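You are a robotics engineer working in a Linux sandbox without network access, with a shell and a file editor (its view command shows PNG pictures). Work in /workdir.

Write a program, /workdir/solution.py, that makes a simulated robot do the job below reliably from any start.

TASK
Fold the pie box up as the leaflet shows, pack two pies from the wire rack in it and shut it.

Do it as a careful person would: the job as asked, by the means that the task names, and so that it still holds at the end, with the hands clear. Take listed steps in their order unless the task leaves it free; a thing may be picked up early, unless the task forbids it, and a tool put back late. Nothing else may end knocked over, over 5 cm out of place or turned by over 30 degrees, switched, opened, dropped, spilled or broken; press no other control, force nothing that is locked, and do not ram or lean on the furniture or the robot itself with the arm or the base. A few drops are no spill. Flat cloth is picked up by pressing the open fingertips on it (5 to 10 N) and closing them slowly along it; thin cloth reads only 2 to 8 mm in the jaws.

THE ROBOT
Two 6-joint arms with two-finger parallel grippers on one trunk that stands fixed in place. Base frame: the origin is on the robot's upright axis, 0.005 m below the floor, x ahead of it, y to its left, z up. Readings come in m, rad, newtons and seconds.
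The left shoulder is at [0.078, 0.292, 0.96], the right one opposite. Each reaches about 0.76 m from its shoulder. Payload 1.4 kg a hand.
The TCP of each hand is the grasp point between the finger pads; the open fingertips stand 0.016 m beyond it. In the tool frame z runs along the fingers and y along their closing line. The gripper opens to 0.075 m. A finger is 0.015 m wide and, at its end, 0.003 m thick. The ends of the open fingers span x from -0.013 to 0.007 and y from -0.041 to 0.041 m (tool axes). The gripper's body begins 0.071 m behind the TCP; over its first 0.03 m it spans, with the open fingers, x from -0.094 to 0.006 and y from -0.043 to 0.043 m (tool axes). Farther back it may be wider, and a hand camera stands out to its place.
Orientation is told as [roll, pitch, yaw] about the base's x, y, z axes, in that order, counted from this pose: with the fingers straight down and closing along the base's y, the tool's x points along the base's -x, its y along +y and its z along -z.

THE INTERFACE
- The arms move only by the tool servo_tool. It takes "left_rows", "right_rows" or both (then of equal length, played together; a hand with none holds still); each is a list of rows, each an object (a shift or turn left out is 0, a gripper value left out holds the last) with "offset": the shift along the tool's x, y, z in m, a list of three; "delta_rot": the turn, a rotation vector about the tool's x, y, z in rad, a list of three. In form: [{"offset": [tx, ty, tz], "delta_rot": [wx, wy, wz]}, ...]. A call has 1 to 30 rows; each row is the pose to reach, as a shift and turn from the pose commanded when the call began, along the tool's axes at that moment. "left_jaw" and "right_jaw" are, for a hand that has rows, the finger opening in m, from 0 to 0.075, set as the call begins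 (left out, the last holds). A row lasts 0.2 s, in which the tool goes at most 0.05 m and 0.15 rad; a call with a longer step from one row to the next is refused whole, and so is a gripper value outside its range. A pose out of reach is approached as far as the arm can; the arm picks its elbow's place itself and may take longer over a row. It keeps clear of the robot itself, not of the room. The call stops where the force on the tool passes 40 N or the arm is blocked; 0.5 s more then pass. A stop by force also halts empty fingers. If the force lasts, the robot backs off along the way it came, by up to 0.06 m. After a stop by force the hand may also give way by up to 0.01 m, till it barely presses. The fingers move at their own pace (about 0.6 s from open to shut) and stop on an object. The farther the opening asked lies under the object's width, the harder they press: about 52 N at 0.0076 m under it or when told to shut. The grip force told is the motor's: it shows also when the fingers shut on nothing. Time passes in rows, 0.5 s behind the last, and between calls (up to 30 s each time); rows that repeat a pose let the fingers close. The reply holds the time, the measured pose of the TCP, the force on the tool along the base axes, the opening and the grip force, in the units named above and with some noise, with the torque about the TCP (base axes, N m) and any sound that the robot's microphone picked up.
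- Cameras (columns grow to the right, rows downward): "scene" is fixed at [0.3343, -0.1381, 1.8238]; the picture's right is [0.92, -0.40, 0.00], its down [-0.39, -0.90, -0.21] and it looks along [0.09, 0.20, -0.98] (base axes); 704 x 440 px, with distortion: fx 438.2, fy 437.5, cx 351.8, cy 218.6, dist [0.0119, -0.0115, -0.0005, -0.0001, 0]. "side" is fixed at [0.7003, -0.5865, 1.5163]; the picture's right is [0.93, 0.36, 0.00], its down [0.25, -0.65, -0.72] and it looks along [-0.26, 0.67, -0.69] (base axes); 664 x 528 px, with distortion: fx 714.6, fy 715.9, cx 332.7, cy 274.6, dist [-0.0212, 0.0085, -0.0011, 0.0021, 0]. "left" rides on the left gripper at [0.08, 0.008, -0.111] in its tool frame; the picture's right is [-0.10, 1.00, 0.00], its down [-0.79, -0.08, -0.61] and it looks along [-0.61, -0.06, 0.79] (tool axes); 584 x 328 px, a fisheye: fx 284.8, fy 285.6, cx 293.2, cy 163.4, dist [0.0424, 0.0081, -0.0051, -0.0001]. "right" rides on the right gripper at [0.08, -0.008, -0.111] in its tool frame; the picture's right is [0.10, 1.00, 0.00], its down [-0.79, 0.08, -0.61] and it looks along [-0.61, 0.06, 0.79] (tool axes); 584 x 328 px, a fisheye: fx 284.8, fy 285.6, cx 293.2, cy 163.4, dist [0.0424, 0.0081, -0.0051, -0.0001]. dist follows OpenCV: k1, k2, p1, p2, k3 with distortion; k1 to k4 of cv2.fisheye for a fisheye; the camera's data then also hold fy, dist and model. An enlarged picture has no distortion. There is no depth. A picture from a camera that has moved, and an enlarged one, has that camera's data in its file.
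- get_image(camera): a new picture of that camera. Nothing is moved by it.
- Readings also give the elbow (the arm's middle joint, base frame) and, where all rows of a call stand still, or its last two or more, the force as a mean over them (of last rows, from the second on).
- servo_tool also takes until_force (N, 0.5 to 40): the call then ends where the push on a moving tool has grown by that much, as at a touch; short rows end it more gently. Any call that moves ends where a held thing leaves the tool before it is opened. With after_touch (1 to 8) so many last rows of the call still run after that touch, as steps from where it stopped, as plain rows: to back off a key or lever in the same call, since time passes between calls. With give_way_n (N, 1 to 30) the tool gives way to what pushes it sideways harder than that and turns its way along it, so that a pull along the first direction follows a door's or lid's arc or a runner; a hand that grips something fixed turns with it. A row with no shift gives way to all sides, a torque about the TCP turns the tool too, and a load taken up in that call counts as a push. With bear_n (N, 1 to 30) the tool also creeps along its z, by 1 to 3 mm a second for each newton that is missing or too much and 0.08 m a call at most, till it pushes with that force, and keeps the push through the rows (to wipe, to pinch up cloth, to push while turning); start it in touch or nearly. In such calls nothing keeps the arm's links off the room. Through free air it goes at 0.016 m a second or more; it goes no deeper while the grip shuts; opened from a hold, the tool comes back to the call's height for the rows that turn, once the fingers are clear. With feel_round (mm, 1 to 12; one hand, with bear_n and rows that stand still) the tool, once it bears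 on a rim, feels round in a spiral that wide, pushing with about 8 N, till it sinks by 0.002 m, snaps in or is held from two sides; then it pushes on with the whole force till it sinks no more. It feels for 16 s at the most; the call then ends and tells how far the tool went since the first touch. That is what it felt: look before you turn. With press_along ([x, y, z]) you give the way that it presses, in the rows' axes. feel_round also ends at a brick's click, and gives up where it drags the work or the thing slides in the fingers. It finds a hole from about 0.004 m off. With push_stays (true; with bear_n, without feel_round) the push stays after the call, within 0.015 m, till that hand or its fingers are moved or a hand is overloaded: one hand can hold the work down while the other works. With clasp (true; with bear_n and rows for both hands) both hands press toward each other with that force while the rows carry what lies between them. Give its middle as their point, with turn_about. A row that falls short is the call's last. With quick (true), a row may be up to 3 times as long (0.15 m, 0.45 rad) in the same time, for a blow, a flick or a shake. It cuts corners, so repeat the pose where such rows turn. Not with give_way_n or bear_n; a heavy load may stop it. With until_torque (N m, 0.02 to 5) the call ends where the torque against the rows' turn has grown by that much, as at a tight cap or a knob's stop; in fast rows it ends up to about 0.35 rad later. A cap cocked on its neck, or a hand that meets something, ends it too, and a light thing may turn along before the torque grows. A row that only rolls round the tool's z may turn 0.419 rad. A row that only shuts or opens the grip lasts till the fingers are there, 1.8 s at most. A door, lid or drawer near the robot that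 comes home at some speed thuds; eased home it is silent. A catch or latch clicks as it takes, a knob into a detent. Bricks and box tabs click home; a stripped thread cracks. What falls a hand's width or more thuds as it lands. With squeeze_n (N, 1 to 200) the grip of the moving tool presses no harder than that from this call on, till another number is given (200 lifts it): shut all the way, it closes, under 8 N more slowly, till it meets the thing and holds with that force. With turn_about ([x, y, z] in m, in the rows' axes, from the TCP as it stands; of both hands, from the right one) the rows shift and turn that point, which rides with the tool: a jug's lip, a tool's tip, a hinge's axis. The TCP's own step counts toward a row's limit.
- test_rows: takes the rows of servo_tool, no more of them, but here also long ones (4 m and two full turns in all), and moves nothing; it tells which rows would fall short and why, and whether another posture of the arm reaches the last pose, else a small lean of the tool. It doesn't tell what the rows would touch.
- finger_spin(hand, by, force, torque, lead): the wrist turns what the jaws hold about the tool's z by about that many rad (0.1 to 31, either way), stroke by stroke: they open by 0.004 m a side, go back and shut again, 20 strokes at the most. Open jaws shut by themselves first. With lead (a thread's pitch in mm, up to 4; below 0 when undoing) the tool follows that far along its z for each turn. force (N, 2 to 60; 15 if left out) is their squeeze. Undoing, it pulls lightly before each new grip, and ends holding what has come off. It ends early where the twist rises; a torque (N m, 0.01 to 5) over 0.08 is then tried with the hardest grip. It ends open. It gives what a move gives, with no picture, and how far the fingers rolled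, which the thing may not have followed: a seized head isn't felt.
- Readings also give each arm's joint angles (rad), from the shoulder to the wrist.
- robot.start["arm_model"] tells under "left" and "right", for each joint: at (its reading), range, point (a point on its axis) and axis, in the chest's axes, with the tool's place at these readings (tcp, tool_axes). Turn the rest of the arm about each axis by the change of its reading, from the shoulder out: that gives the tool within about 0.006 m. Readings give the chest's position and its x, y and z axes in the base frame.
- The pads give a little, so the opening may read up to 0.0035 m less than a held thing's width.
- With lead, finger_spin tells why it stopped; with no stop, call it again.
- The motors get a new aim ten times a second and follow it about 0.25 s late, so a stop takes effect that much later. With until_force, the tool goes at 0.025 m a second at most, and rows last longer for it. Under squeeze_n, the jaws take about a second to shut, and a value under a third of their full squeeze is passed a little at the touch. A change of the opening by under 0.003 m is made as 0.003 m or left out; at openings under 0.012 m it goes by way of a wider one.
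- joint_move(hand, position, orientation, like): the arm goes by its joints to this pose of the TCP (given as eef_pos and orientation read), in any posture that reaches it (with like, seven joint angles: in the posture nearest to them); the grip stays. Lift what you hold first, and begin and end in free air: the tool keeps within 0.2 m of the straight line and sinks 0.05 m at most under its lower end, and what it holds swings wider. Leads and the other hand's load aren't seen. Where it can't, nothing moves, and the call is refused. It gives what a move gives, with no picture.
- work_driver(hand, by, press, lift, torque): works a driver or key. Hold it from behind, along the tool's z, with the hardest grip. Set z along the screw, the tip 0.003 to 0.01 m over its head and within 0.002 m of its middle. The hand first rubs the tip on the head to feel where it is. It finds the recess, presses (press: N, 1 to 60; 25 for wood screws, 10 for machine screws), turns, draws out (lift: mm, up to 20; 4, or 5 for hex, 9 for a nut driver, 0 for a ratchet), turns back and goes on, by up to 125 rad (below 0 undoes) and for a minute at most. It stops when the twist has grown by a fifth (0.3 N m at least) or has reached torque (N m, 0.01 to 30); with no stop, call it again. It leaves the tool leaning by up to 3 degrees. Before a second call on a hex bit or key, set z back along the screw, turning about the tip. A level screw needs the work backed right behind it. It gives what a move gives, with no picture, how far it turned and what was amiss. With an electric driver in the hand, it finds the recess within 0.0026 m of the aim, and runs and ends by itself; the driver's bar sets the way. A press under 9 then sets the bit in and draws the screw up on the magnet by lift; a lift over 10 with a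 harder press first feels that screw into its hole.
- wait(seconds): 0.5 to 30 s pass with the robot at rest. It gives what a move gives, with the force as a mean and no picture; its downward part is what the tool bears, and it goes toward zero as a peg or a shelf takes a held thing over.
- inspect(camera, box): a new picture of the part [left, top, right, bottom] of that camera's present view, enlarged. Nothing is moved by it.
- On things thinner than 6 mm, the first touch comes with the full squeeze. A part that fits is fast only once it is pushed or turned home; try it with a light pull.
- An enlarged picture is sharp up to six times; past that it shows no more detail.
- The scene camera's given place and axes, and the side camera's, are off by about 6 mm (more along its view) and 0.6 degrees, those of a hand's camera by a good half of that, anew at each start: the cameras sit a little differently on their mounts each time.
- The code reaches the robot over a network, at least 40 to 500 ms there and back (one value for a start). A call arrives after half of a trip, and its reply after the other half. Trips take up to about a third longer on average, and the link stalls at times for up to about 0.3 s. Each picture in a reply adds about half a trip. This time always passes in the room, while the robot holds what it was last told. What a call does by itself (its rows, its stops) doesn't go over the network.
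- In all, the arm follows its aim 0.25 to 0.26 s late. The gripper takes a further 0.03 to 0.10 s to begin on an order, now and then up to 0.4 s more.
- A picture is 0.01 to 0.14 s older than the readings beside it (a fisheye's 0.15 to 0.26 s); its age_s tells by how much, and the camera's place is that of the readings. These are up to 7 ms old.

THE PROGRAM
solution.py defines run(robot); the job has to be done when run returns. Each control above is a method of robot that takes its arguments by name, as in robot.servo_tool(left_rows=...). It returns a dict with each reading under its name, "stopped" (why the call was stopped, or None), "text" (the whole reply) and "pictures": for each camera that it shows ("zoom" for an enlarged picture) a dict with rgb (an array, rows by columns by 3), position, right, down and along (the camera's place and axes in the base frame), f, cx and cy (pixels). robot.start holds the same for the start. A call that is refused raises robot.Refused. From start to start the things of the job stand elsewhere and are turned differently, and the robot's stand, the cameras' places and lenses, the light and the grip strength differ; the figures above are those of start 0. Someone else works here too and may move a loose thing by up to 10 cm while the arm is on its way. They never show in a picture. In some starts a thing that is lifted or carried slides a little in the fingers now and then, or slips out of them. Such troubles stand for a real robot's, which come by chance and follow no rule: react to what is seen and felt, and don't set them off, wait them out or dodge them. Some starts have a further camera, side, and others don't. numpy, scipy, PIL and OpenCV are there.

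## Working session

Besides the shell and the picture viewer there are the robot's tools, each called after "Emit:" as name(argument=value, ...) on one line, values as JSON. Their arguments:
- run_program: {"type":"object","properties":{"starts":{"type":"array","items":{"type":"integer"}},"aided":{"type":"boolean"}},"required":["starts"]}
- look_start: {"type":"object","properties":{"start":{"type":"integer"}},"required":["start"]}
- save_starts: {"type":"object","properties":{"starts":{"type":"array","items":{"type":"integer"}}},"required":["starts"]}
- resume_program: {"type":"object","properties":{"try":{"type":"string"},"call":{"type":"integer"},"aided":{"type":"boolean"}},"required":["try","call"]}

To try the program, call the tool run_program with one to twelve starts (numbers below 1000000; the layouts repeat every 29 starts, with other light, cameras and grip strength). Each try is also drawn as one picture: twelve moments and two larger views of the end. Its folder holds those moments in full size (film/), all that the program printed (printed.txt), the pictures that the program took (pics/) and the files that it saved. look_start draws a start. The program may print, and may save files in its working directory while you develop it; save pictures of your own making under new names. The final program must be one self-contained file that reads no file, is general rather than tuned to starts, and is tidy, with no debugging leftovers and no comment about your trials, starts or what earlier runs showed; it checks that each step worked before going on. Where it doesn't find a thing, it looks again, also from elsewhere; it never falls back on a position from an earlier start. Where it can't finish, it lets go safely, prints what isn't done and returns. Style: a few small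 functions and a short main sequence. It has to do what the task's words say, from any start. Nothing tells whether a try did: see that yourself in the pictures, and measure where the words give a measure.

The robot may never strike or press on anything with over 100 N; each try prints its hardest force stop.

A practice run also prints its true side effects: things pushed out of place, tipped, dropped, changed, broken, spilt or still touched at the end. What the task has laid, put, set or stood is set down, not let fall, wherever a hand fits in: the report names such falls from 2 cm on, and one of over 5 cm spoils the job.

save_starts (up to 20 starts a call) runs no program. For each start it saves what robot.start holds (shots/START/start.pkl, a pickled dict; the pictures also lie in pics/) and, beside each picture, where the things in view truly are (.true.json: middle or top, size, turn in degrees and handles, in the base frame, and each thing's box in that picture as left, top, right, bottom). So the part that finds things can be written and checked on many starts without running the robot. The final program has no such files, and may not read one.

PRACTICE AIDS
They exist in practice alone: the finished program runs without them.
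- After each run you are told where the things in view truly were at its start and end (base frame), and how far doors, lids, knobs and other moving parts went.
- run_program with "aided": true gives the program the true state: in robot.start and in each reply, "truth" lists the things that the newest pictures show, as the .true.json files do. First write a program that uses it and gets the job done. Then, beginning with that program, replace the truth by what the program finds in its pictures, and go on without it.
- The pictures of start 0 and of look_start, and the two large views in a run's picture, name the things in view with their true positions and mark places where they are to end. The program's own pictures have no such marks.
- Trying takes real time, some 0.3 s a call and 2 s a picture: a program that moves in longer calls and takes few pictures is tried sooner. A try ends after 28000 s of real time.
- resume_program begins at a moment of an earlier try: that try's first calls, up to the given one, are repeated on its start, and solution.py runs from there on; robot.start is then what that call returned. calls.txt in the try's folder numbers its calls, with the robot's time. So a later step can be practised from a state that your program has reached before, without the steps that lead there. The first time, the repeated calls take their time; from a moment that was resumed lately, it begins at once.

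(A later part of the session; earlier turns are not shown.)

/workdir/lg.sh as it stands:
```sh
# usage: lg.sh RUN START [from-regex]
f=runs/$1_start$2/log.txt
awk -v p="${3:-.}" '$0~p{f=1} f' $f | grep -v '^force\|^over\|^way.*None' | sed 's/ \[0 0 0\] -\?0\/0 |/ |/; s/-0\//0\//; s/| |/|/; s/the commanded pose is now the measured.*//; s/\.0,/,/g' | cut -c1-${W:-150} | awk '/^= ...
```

Emit:
run_program(starts=[32,5,53,27,44], aided=true)

```text
start 32: the program ran to its end; ended at 937 s after 502 calls; force stops 0; side effects: none; picture: runs/062_start32/film.png
truly, at the start (base frame, m): pie box middle [0.512, 0.124, 0.727], turned 9.0 degrees; pie middle [0.514, -0.124, 0.753], turned -16.0 degrees; pie box inside top [0.511, 0.126, 0.729], turned 9.0 degrees; pie middle [0.431, -0.094, 0.753], turned -23.0 degrees; wire rack middle [0.473, -0.109, 0.733], turned -110.0 degrees; pie box left front ear middle [0.421, 0.014, 0.727], turned to -0.0 degrees (shut 90.0, open 0.0); pie box inner wall middle [0.535, -0.026, 0.727], turned to -0.0 degrees (shut 90.0, open 0.0); pie box left lid wing middle [0.388, 0.294, 0.727], turned to 0.0 degrees (shut 90.0, open 0.0); pie box wall top middle [0.531, 0.002, 0.727], turned to -0.0 degrees (shut 90.0, open 0.0); pie box lid flap middle [0.47, 0.39, 0.727], turned to 0.0 degrees (shut 90.0, open 0.0); pie box front wall middle [0.526, 0.031, 0.727], turned to -0.0 degrees (shut 90.0, open 0.0); pie box left side middle [0.406, 0.108, 0.727], turned to 0.0 degrees (shut 90.0, open 0.0); napkin middle [0.565, -0.378, 0.747], its own corners [[0.513, -0.403, 0.728], [0.582, -0.467, 0.732], [0.627, -0.429, 0.73], [0.557, -0.25, 0.728]], 28% lying open; pie box lid middle [0.483, 0.306, 0.727], turned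 to -0.0 degrees (shut 90.0, open 0.0); pie box left back ear middle [0.391, 0.201, 0.727], turned to 0.0 degrees (shut 90.0, open 0.0); pie box right front ear middle [0.632, 0.047, 0.727], turned to -0.0 degrees (shut 90.0, open 0.0)
truly, at the end (base frame, m): pie box middle [0.483, 0.308, 0.727], turned -7.0 degrees; pie middle [0.514, -0.124, 0.753], turned -16.0 degrees; pie box inside top [0.483, 0.31, 0.729], turned -7.0 degrees; pie middle [0.431, -0.094, 0.753], turned -23.0 degrees; pie box left back ear middle [0.407, 0.412, 0.753], turned to -10.0 degrees (shut 90.0, open 0.0); pie box left lid wing middle [0.411, 0.506, 0.727], turned to 0.1 degrees (shut 90.0, open 0.0); pie box left side middle [0.401, 0.319, 0.753], turned to 86.9 degrees (shut 90.0, open 0.0); pie box lid middle [0.506, 0.491, 0.727], turned to 0.2 degrees (shut 90.0, open 0.0); napkin middle [0.565, -0.378, 0.747], its own corners [[0.513, -0.403, 0.728], [0.582, -0.467, 0.732], [0.627, -0.429, 0.73], [0.557, -0.25, 0.728]], 28% lying open; pie box back wall middle [0.495, 0.402, 0.727], turned to -0.2 degrees (shut 90.0, open 0.0); pie box lid flap middle [0.516, 0.575, 0.727], turned to 0.0 degrees (shut 90.0, open 0.0); pie box left front ear middle [0.422, 0.251, 0.754], turned to 91.6 degrees (shut 90.0, open 0.0)
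truly, parts that move: pie box left front ear turns from 90 (shut) to 0 (open) degrees: -0 at the start, -26.3 to 159.6 on the way, 91.6 at the end; pie box inner wall turns from 90 (shut) to 0 (open) degrees: -0 at the start, -0 to -0 on the way, 0 at the end; pie box left lid wing turns from 90 (shut) to 0 (open) degrees: 0 at the start, 0 to 0.1 on the way, 0.1 at the end; pie box wall top turns from 90 (shut) to 0 (open) degrees: -0 at the start, -0 to -0 on the way, -0 at the end; pie box lid flap turns from 90 (shut) to 0 (open) degrees: 0 at the start, 0 to 0 on the way, 0 at the end; pie box front wall turns from 90 (shut) to 0 (open) degrees: -0 at the start, -0 to 1 on the way, 0.8 at the end; pie box left side turns from 90 (shut) to 0 (open) degrees: 0 at the start, 0 to 145.6 on the way, 86.9 at the end; pie box lid turns from 90 (shut) to 0 (open) degrees: -0 at the start, -0.1 to 2.7 on the way, 0.2 at the end

start 5: the program ran to its end; ended at 1111 s after 610 calls; force stops 0; side effects: none; picture: runs/062_start5/film.png
truly, at the start (base frame, m): pie box middle [0.43, 0.155, 0.727], turned 32.0 degrees; pie middle [0.702, -0.115, 0.755], turned 11.0 degrees; pie box inside top [0.43, 0.156, 0.729], turned 32.0 degrees; pie middle [0.614, -0.125, 0.754], turned 4.0 degrees; pie box back wall middle [0.38, 0.235, 0.727], turned to -0.0 degrees (shut 90.0, open 0.0); pie box left back ear middle [0.29, 0.178, 0.727], turned to 0.0 degrees (shut 90.0, open 0.0); pie box lid middle [0.333, 0.311, 0.727], turned to 0.0 degrees (shut 90.0, open 0.0); pie box left lid wing middle [0.25, 0.263, 0.727], turned to 0.0 degrees (shut 90.0, open 0.0); pie box left side middle [0.339, 0.098, 0.727], turned to 0.0 degrees (shut 90.0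, open 0.0); pie box right back ear middle [0.471, 0.291, 0.727], turned to 0.0 degrees (shut 90.0, open 0.0); pie box right lid wing middle [0.413, 0.365, 0.727], turned to 0.0 degrees (shut 90.0, open 0.0); pie box lid flap middle [0.288, 0.383, 0.727], turned to 0.0 degrees (shut 90.0, open 0.0); pie box right side middle [0.521, 0.211, 0.727], turned to -0.0 degrees (shut 90.0, open 0.0); pie box front wall middle [0.481, 0.074, 0.727], turned to -0.0 degrees (shut 90.0, open 0.0); pie box left front ear middle [0.39, 0.017, 0.727], turned to -0.0 degrees (shut 90.0, open 0.0); pie box wall top middle [0.496, 0.05, 0.727], turned to -0.0 degrees (shut 90.0, open 0.0)
truly, at the end (base frame, m): pie box middle [0.483, -0.426, 0.06], turned -104.0 degrees; pie middle [0.702, -0.115, 0.755], turned 11.0 degrees; pie box inside top [0.482, -0.426, 0.058], turned -104.0 degrees; pie middle [0.614, -0.125, 0.754], turned 4.0 degrees; teal t-shirt middle [0.057, 0.653, 0.749], its own corners (two of the hem, then the upper outer ends) [[0.006, 0.577, 0.727], [0.098, 0.583, 0.741], [0.158, 0.627, 0.737], [-0.038, 0.702, 0.727]], the middle of its top edge [0.157, 0.703, 0.74], 24% lying open
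truly, parts that move: pie box back wall turns from 90 (shut) to 0 (open) degrees: -0 at the start, -1.3 to 5.2 on the way, 2 at the end; pie box left back ear turns from 90 (shut) to 0 (open) degrees: 0 at the start, -26.9 to 159.6 on the way, 90.8 at the end; pie box lid turns from 90 (shut) to 0 (open) degrees: 0 at the start, -0.2 to 1 on the way, -0 at the end; pie box left lid wing turns from 90 (shut) to 0 (open) degrees: 0 at the start, -1.5 to 0.1 on the way, -1.5 at the end; pie box left side turns from 90 (shut) to 0 (open) degrees: 0 at the start, 0 to 145.9 on the way, 87.6 at the end; pie box right back ear turns from 90 (shut) to 0 (open) degrees: 0 at the start, -38.7 to 159.8 on the way, 90.8 at the end; pie box right lid wing turns from 90 (shut) to 0 (open) degrees: 0 at the start, 0 to 1.4 on the way, 1.4 at the end; pie box lid flap turns from 90 (shut) to 0 (open) degrees: 0 at the start, 0 to 0.7 on the way, 0.7 at the end

start 53: the program ran to its end; ended at 1208 s after 697 calls; force stops 1, the hardest at 40 N; side effects: none; picture: runs/062_start53/film.png
truly, at the start (base frame, m): pie box middle [0.451, 0.182, 0.739], turned 50.0 degrees; pie middle [0.612, -0.008, 0.765], turned -171.0 degrees; pie box inside top [0.45, 0.183, 0.741], turned 50.0 degrees; pie middle [0.7, -0.001, 0.765], turned -178.0 degrees; pie box back wall middle [0.378, 0.243, 0.739], turned to -0.0 degrees (shut 90.0, open 0.0); pie box lid middle [0.31, 0.3, 0.739], turned to -0.0 degrees (shut 90.0, open 0.0); pie box left back ear middle [0.31, 0.16, 0.739], turned to 0.0 degrees (shut 90.0, open 0.0); pie box right back ear middle [0.448, 0.324, 0.739], turned to 0.0 degrees (shut 90.0, open 0.0); pie box left lid wing middle [0.246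, 0.229, 0.739], turned to 0.0 degrees (shut 90.0, open 0.0); pie box right lid wing middle [0.37, 0.376, 0.739], turned to 0.0 degrees (shut 90.0, open 0.0); pie box left side middle [0.382, 0.1, 0.739], turned to 0.0 degrees (shut 90.0, open 0.0); pie box right side middle [0.52, 0.263, 0.739], turned to -0.0 degrees (shut 90.0, open 0.0); pie box lid flap middle [0.245, 0.355, 0.739], turned to 0.0 degrees (shut 90.0, open 0.0); pie box front wall middle [0.523, 0.12, 0.739], turned to -0.0 degrees (shut 90.0, open 0.0); pie box left front ear middle [0.455, 0.038, 0.739], turned to -0.0 degrees (shut 90.0, open 0.0); pie box right front ear middle [0.592, 0.202, 0.739], turned to -0.0 degrees (shut 90.0, open 0.0)
truly, at the end (base frame, m): pie box middle [0.282, -0.008, 0.099], turned -20.0 degrees; pie middle [0.612, -0.008, 0.765], turned -171.0 degrees; pie box inside top [0.281, -0.009, 0.097], turned -20.0 degrees; pie middle [0.7, -0.001, 0.765], turned -178.0 degrees; teal t-shirt middle [-0.036, 0.632, 0.761], its own corners (two of the hem, then the upper outer ends) [[-0.074, 0.55, 0.739], [0.015, 0.57, 0.753], [0.067, 0.624, 0.749], [-0.138, 0.665, 0.739]], the middle of its top edge [0.054, 0.698, 0.752], 24% lying open; box leaflet middle [0.537, 0.52, 0.87], turned -39.0 degrees
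truly, parts that move: pie box back wall turns from 90 (shut) to 0 (open) degrees: -0 at the start, -10.9 to 0.6 on the way, -10.9 at the end; pie box lid turns from 90 (shut) to 0 (open) degrees: -0 at the start, -2.5 to 0.2 on the way, -0.2 at the end; pie box left back ear turns from 90 (shut) to 0 (open) degrees: 0 at the start, -41.3 to 159.1 on the way, 90.7 at the end; pie box right back ear turns from 90 (shut) to 0 (open) degrees: 0 at the start, -41.7 to 159.6 on the way, 91 at the end; pie box left lid wing turns from 90 (shut) to 0 (open) degrees: 0 at the start, 0 to 0.1 on the way, 0.1 at the end; pie box right lid wing turns from 90 (shut) to 0 (open) degrees: 0 at the start, 0 to 0.1 on the way, 0.1 at the end; pie box left side turns from 90 (shut) to 0 (open) degrees: 0 at the start, 0 to 149.9 on the way, 89.5 at the end; pie box right side turns from 90 (shut) to 0 (open) degrees: -0 at the start, -0 to 150 on the way, 88.5 at the end

start 27: the program ran to its end; ended at 1274 s after 647 calls; force stops 0; side effects: none; picture: runs/062_start27/film.png
truly, at the start (base frame, m): pie box middle [0.409, 0.227, 0.724], turned -167.0 degrees; pie middle [0.719, 0.267, 0.75], turned 67.0 degrees; pie box inside top [0.409, 0.225, 0.726], turned -167.0 degrees; pie middle [0.68, 0.188, 0.75], turned 60.0 degrees; pie box inner wall middle [0.375, 0.375, 0.724], turned to -0.0 degrees (shut 90.0, open 0.0); pie box wall top middle [0.382, 0.347, 0.724], turned to -0.0 degrees (shut 90.0, open 0.0); pie box front wall middle [0.388, 0.319, 0.724], turned to -0.0 degrees (shut 90.0, open 0.0); pie box right lid wing middle [0.356, 0.023, 0.724], turned to 0.0 degrees (shut 90.0, open 0.0); pie box left front ear middle [0.492,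 0.343, 0.724], turned to -0.0 degrees (shut 90.0, open 0.0); pie box right back ear middle [0.325, 0.111, 0.724], turned to 0.0 degrees (shut 90.0, open 0.0); pie box right front ear middle [0.284, 0.296, 0.724], turned to -0.0 degrees (shut 90.0, open 0.0); box leaflet middle [0.532, 0.586, 0.855], turned -35.0 degrees; pie box lid middle [0.449, 0.047, 0.724], turned to -0.0 degrees (shut 90.0, open 0.0); pie box lid flap middle [0.468, -0.036, 0.724], turned to 0.0 degrees (shut 90.0, open 0.0); pie box left side middle [0.513, 0.25, 0.724], turned to -0.0 degrees (shut 90.0, open 0.0); pie box right side middle [0.304, 0.203, 0.724], turned to -0.0 degrees (shut 90.0, open 0.0)
truly, at the end (base frame, m): pie box middle [0.466, 0.047, 0.048], turned -35.0 degrees; pie middle [0.719, 0.267, 0.75], turned 67.0 degrees; pie box inside top [0.465, 0.045, 0.046], turned -35.0 degrees; pie middle [0.68, 0.188, 0.75], turned 60.0 degrees; box leaflet middle [0.532, 0.586, 0.855], turned -35.0 degrees; teal t-shirt middle [-0.112, 0.632, 0.746], its own corners (two of the hem, then the upper outer ends) [[-0.144, 0.547, 0.724], [-0.056, 0.574, 0.738], [-0.008, 0.632, 0.734], [-0.216, 0.658, 0.724]], the middle of its top edge [-0.027, 0.705, 0.737], 24% lying open
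truly, parts that move: pie box inner wall turns from 90 (shut) to 0 (open) degrees: -0 at the start, -0.1 to 111.2 on the way, 108.8 at the end; pie box wall top turns from 90 (shut) to 0 (open) degrees: -0 at the start, -0.1 to 98.1 on the way, 71.4 at the end; pie box front wall turns from 90 (shut) to 0 (open) degrees: -0 at the start, -3.1 to 90.8 on the way, 89.9 at the end; pie box right lid wing turns from 90 (shut) to 0 (open) degrees: 0 at the start, 0 to 0.1 on the way, 0.1 at the end; pie box left front ear turns from 90 (shut) to 0 (open) degrees: -0 at the start, -28.2 to 159.3 on the way, 89.6 at the end; pie box right back ear turns from 90 (shut) to 0 (open) degrees: 0 at the start, -24.8 to 159.5 on the way, 91.6 at the end; pie box right front ear turns from 90 (shut) to 0 (open) degrees: -0 at the start, -24.8 to 159.4 on the way, 89.6 at the end; pie box lid turns from 90 (shut) to 0 (open) degrees: -0 at the start, -0.2 to 1.9 on the way, -0.2 at the end

start 44: the program ran to its end; ended at 642 s after 354 calls; force stops 1, the hardest at 40 N; side effects: none; picture: runs/062_start44/film.png
truly, at the start (base frame, m): pie box middle [0.454, 0.128, 0.738], turned -32.0 degrees; pie middle [0.48, -0.116, 0.764], turned -14.0 degrees; pie box inside top [0.455, 0.13, 0.74], turned -32.0 degrees; pie middle [0.566, -0.133, 0.764], turned -7.0 degrees; napkin middle [0.445, -0.4, 0.758], its own corners [[0.389, -0.417, 0.739], [0.447, -0.491, 0.743], [0.497, -0.461, 0.74], [0.458, -0.273, 0.739]], 28% lying open; pie box left lid wing middle [0.47, 0.338, 0.738], turned to 0.0 degrees (shut 90.0, open 0.0); pie box left back ear middle [0.412, 0.265, 0.738], turned to 0.0 degrees (shut 90.0, open 0.0); pie box left side middle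 [0.363, 0.185, 0.738], turned to 0.0 degrees (shut 90.0, open 0.0); pie box lid middle [0.551, 0.285, 0.738], turned to -0.0 degrees (shut 90.0, open 0.0); pie box lid flap middle [0.595, 0.357, 0.738], turned to 0.0 degrees (shut 90.0, open 0.0); pie box back wall middle [0.504, 0.209, 0.738], turned to -0.0 degrees (shut 90.0, open 0.0); pie box left front ear middle [0.313, 0.104, 0.738], turned to -0.0 degrees (shut 90.0, open 0.0)
truly, at the end (base frame, m): pie box middle [0.433, 0.392, 0.738], turned 65.0 degrees; pie middle [0.501, -0.129, 0.764], turned -18.0 degrees; pie box inside top [0.432, 0.393, 0.74], turned 65.0 degrees; pie middle [0.586, -0.151, 0.764], turned -11.0 degrees; pie box lid flap middle [0.19, 0.506, 0.737], turned to 0.6 degrees (shut 90.0, open 0.0); pie box lid middle [0.266, 0.47, 0.738], turned to -0.4 degrees (shut 90.0, open 0.0); pie box right lid wing middle [0.304, 0.558, 0.738], turned to 0.2 degrees (shut 90.0, open 0.0); pie box left lid wing middle [0.223, 0.384, 0.738], turned to 0.0 degrees (shut 90.0, open 0.0); pie box back wall middle [0.348, 0.432, 0.738], turned to -0.0 degrees (shut 90.0, open 0.0); pie box left back ear middle [0.31, 0.349, 0.762], turned to -6.0 degrees (shut 90.0, open 0.0); napkin middle [0.445, -0.4, 0.758], its own corners [[0.389, -0.417, 0.739], [0.447, -0.491, 0.743], [0.497, -0.461, 0.74], [0.458, -0.273, 0.739]], 28% lying open; pie box right back ear middle [0.393, 0.529, 0.739], turned to 1.0 degrees (shut 90.0, open 0.0); pie box left side middle [0.396, 0.312, 0.763], turned to 74.1 degrees (shut 90.0, open 0.0); pie box right side middle [0.479, 0.489, 0.738], turned to 0.5 degrees (shut 90.0, open 0.0); pie box front wall middle [0.519, 0.352, 0.738], turned to 0.4 degrees (shut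 90.0, open 0.0); pie box left front ear middle [0.481, 0.269, 0.762], turned to -6.0 degrees (shut 90.0, open 0.0)
truly, parts that move: pie box left lid wing turns from 90 (shut) to 0 (open) degrees: 0 at the start, 0 to 0 on the way, 0 at the end; pie box left back ear turns from 90 (shut) to 0 (open) degrees: 0 at the start, -14.3 to 0 on the way, -6 at the end; pie box left side turns from 90 (shut) to 0 (open) degrees: 0 at the start, 0 to 141.5 on the way, 74.1 at the end; pie box lid turns from 90 (shut) to 0 (open) degrees: -0 at the start, -0.4 to 15.2 on the way, -0.4 at the end; pie box lid flap turns from 90 (shut) to 0 (open) degrees: 0 at the start, 0 to 0.6 on the way, 0.6 at the end; pie box back wall turns from 90 (shut) to 0 (open) degrees: -0 at the start, -1.4 to 8.8 on the way, -0 at the end; pie box left front ear turns from 90 (shut) to 0 (open) degrees: -0 at the start, -14.3 to -0 on the way, -6 at the end; pie box front wall turns from 90 (shut) to 0 (open) degrees: -0 at the start, -0 to 1.2 on the way, 0.4 at the end
```

```bash
cd /workdir && cat dry.out | tail -40 && sh lg.sh 062 32 | tail -60
```

```text
27 t119 br57: iwl1.5,[385,190,-85] lwg1.2,[485,110,-73] rwg1.7,[435,150,-61] rwg0.7,[435,150,-49] fp1.3,[385,190,-85] ps0.7,[385,190,-97] ld0.8,[385,190,-85]
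24 t169 br53: rfer1.8,[385,150,-85] lwg1.0,[485,110,-73] rwg1.7,[435,110,-61] fp1.3,[385,150,-73] rk0.9,[360,190,-73] ld1.1,[435,110,-73]
3 t191 br-0: rse0.1,[435,190,-85] rfer2.2 lwg1.5,[485,150,-73] rwg0.8,[460,110,-61] fp0.9,[435,150,-85] ps1.0,[435,110,-85]
5 t193 br44: rfer1.7,[385,110,-85] lwg1.1,[460,30,-85] rwg1.3,[410,110,-61] fp1.5,[385,150,-85] ps1.1,[385,230,-97] ld0.4,[385,150,-85]
26 t157 br44: lwg1.6,[485,70,-73] rwg1.1,[410,30,-61] fp1.6,[410,110,-85] ps0.9,[385,150,-97] ld1.1,[460,70,-73]
10 t122 br45: lwg1.2,[435,30,-85] rwg1.7,[385,30,-73] fp1.7,[385,150,-73] ld1.0,[410,70,-85]
16 t195 br47: rfer1.9,[410,150,-85] lwg1.3,[485,110,-73] rwg1.7,[410,150,-61] rwg1.2,[435,110,-61] fp1.3,[385,150,-73] ps1.0,[385,150,-97] ps0.6,[385,190,-97] ld0.7,[385,190,-85]
0 t168 br40: lfer0.7,[385,230,-73] rfer1.7,[360,150,-85] lwg1.2,[485,110,-73] rwg1.5,[410,110,-61] fp1.5,[385,150,-85]
2 t191 br55: rse0.3,[385,190,-85] rfer2.1,[360,190,-73] lwg1.1,[485,110,-73] rwg1.6,[410,150,-61] rwg0.7,[435,150,-49] fp1.3,[385,190,-85]
4 t151 br-2: lse0.1,[385,190,-85] rfer1.9,[360,190,-85] lwg1.4,[485,110,-73] rwg0.4,[435,70,-61] fp1.5,[385,150,-85]
6 t122 br33: lse0.1,[385,150,-85] lwg1.3,[435,30,-85] rwg1.5,[385,110,-73] rwg0.8,[385,110,-61] fp1.5,[385,150,-85]
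7 t5 br41: lse!crease,overbend,move,track lse!crease,overbend,move,track lse!crease,overbend,move,track lse!crease,overbend,move,track lse!crease,overbend,move,track FAIL:left_side
8 t93 br8: bwl1.5,[385,110,-85] lwg1.4,[435,30,-85] rwg0.4,[410,30,-73] fp1.5,[385,150,-85]
9 t44 br-4: bwl1.3,[385,150,-97]!lead_box,best bwl1.3,[385,150,-97]!lead_box,best bwl1.3,[385,150,-97]!lead_box,best bwl1.3,[385,150,-97]!lead_box,best FAIL:back_wall
11 t131 br-3: rfer1.7,[385,110,-85] lwg1.3,[435,-10,-85] rwg1.1,[410,30,-73] fp1.5,[385,150,-85]
13 t81 br40: rwg1.7,[385,70,-73] rwg0.8,[385,30,-73] fp1.5,[385,150,-85]
14 t120 br14: lse0.1,[385,150,-85] lwg1.3,[435,30,-85] rwg0.4,[410,30,-73] fp1.5,[385,150,-85]
15 t134 br-9: lse0.2,[410,190,-97] rfer1.9,[410,150,-85] lwg1.2,[485,110,-73] rwg0.8,[435,110,-61] fp1.5,[410,150,-85]
17 t125 br7: lwg1.5,[435,30,-85] rwg1.6,[385,70,-73] fp1.5,[385,150,-85]
18 t177 br40: rfer1.6,[360,110,-73] lwg1.3,[435,-10,-85] rwg1.8,[385,30,-73] fp1.3,[385,150,-73]
19 t134 br35: lwg1.2,[485,110,-73] rwg1.5,[385,110,-73] rwg1.2,[385,110,-61] fp1.5,[385,150,-85]
20 t151 br8: rfer1.9,[360,190,-85] lwg1.3,[485,110,-73] rwg1.3,[460,110,-61] fp1.6,[385,150,-85]
21 t129 br39: rse0.3,[385,150,-85] lwg1.4,[435,30,-85] rwg0.4,[410,30,-73] fp1.5,[385,150,-85]
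22 t109 br3: rfer1.9,[410,150,-85] lwg1.5,[460,70,-73]
23 t94 br-12: rfer1.9,[410,150,-97] lwg1.6,[460,70,-73] ps0.7,[410,110,-85]
25 t129 br56: lfer1.0,[385,150,-85] lwg1.1,[485,110,-73] rwg1.6,[385,150,-61] rwg0.6,[435,110,-61] fp1.3,[385,150,-73] ps1.0,[385,190,-97]
calibrated 0.46 0.97; rack 0.79; look t298 c152 |; 
== left side plan 0.18 [l, 0.18, 22.5, 0, -1]; lifted c159 |LS9 |e[2 4 -2] w56 P[0 -3 -20]; look t327 c169 [0 -2 0] 0/0 |; 
== left side plan 2.26 [l, 2.26, 28, 10, -1]; bent c177 [1 -3 0] 0/0 |LS39 |e[1 -2 2] w45 P[0 -1 -8]; look t359 c187 [0 6 0] 1/0 |LS15; 
== left side plan 2.28 [l, 2.28, 28, 10, -1]; bent c195 [0 -3 0] 0/0 |LS46 |e[0 -2 1] w46 P[1 -1 -8]; look t391 c205 [0 7 0] 1/0 |LS23; 
== left side plan 2.34 [l, 2.34, 28, 10, -1]; bent c213 [0 -3 0] 0/0 |LS55 |e[1 -3 1] w43 P[0 -1 -8]; NOTE c214 ['stopped in row 5 (left hand): the held thing left the tool; ; look t425 c226 [0 3 0] 1/0 |LS28; 
== left side plan 2.38 [l, 2.38, 28, 10, -1]; bent c234 [0 -2 0] 0/0 |LS61 |e[1 -1 1] w40 P[0 -1 -8]; NOTE c235 ['stopped in row 5 (left hand): the held thing left the tool; ; look t458 c247 [-1 9 0] 1/0 |LS32; 
== left side plan 2.73 [l, 2.73, 28, 10, -1]; bent c255 [2 -8 0] 0/0 |LS114 |e[2 7 -6] w3 P[0 -1 -6]; look t487 c265 [1 -1 0] 0/0 |LS63; 
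== left side way 0.2 [435 190 -85]; led c270 [-82 -82 0] -9/0 |LS78 |e[2 2 1] w2 P[0 0 -1]; look t513 c280 [1 3 0] 0/0 |LS63; plan 0.18 [l, 0.18, 33, 0, -1]; bent c294 [1 -1 0] 0/0 |e[3 -8 0] w26 P[0 0 -23]; look t557 c307 [1 -1 0] 0/0 |LS82 LF0 LB0; 
== left side plan 0.29 [l, 0.29, 33, 0, 1]; bent c322 [0 -2 0] 0/0 |LF-26 LB-26 |e[-1 -19 0] w27 P[-1 1 -22]; look t605 c336 [-1 0 0] 0/0 |LS86 LF-10 LB-10; 
== right side plan 0.09 [l, 0.09, 22.5, 0, -1]; lifted c344 [0 -1 0] 0/0 |RS10 |e[-4 -12 -6] w55 P[1 3 -21]; look t639 c354 [0 1 0] 0/0 |; 
== right side plan 0.21 [l, 0.21, 48, 0, -1]; bent c363 [-1 0 0] 0/0 |RS16 |e[-7 -16 -20] w0 P[0 -1 -5]; look t676 c373 [2 12 0] 1/0 |RS13; 
== right side plan 0.22 [l, 0.22, 48, 0, -1]; bent c382 [0 1 0] 0/0 |RS66 |e[-3 1 -1] w45 P[0 0 -7]; NOTE c383 ['stopped in row 5 (left hand): the held thing left the tool; ; look t716 c396 |RS34; 
== right side plan 0.22 [l, 0.22, 48, 0, -1]; bent c405 [-1 3 0] 1/0 |RS117 |e[-3 5 5] w17 P[0 1 -8]; look t754 c415 [0 4 0] 0/0 |RS65; 
== right side plan 0.11 [l, 0.11, 33, 0, 1]; bent c429 [0 2 0] 0/0 |RF-18 RB-18 |e[-2 5 -3] w27 P[0 -3 -19]; look t798 c442 [0 -1 0] 0/0 |RF-4 RS84 RB-4; 
== right side plan 0.10 [l, 0.1, 33, 0, 1]; bent c456 |RF-35 RS150 RB-36 |e[-1 7 -2] w27 P[0 -4 -18]; look t841 c469 [0 -3 0] -1/0 |RF-14 RS89 RB-14; 
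== left front ear plan 0.85 [r, 0.8, 160, 46, -3, -110, -1, 45, l, 0.04, -200, 0, 0, 0, 0]; ready c476 |e[-2 -1 2] w70 P[0 0 0]; turned c480 [0 -1 1] 0/1 |LF160 LID3 BW-4 |e[-3 2 1] w2 P[1 0 0]; look t886 c492 [0 -1 0] 0/0 |LF92 LID0 BW-1; 
== right front ear way 2.2 [485 310 -97]; led c497 [-116 46 0] -12/0 |LS92 |e[2 0 -1] w2 P[0 0 0]; EXC IndexError('list index out of range') [('run', 1488), ('main', 1494), ('job', 1393), ('attempt', 1371), ('slide_box', 1361), ('true_look', 1471), ; END [('425 85 26', 0), ('406 -1 26', 0)] LS87 LF92 RF-14 LB-10 FW1 WT-0 IW0 LID0 FL0 LW0 RS89 RB-14 BW-0 RW0; 
```

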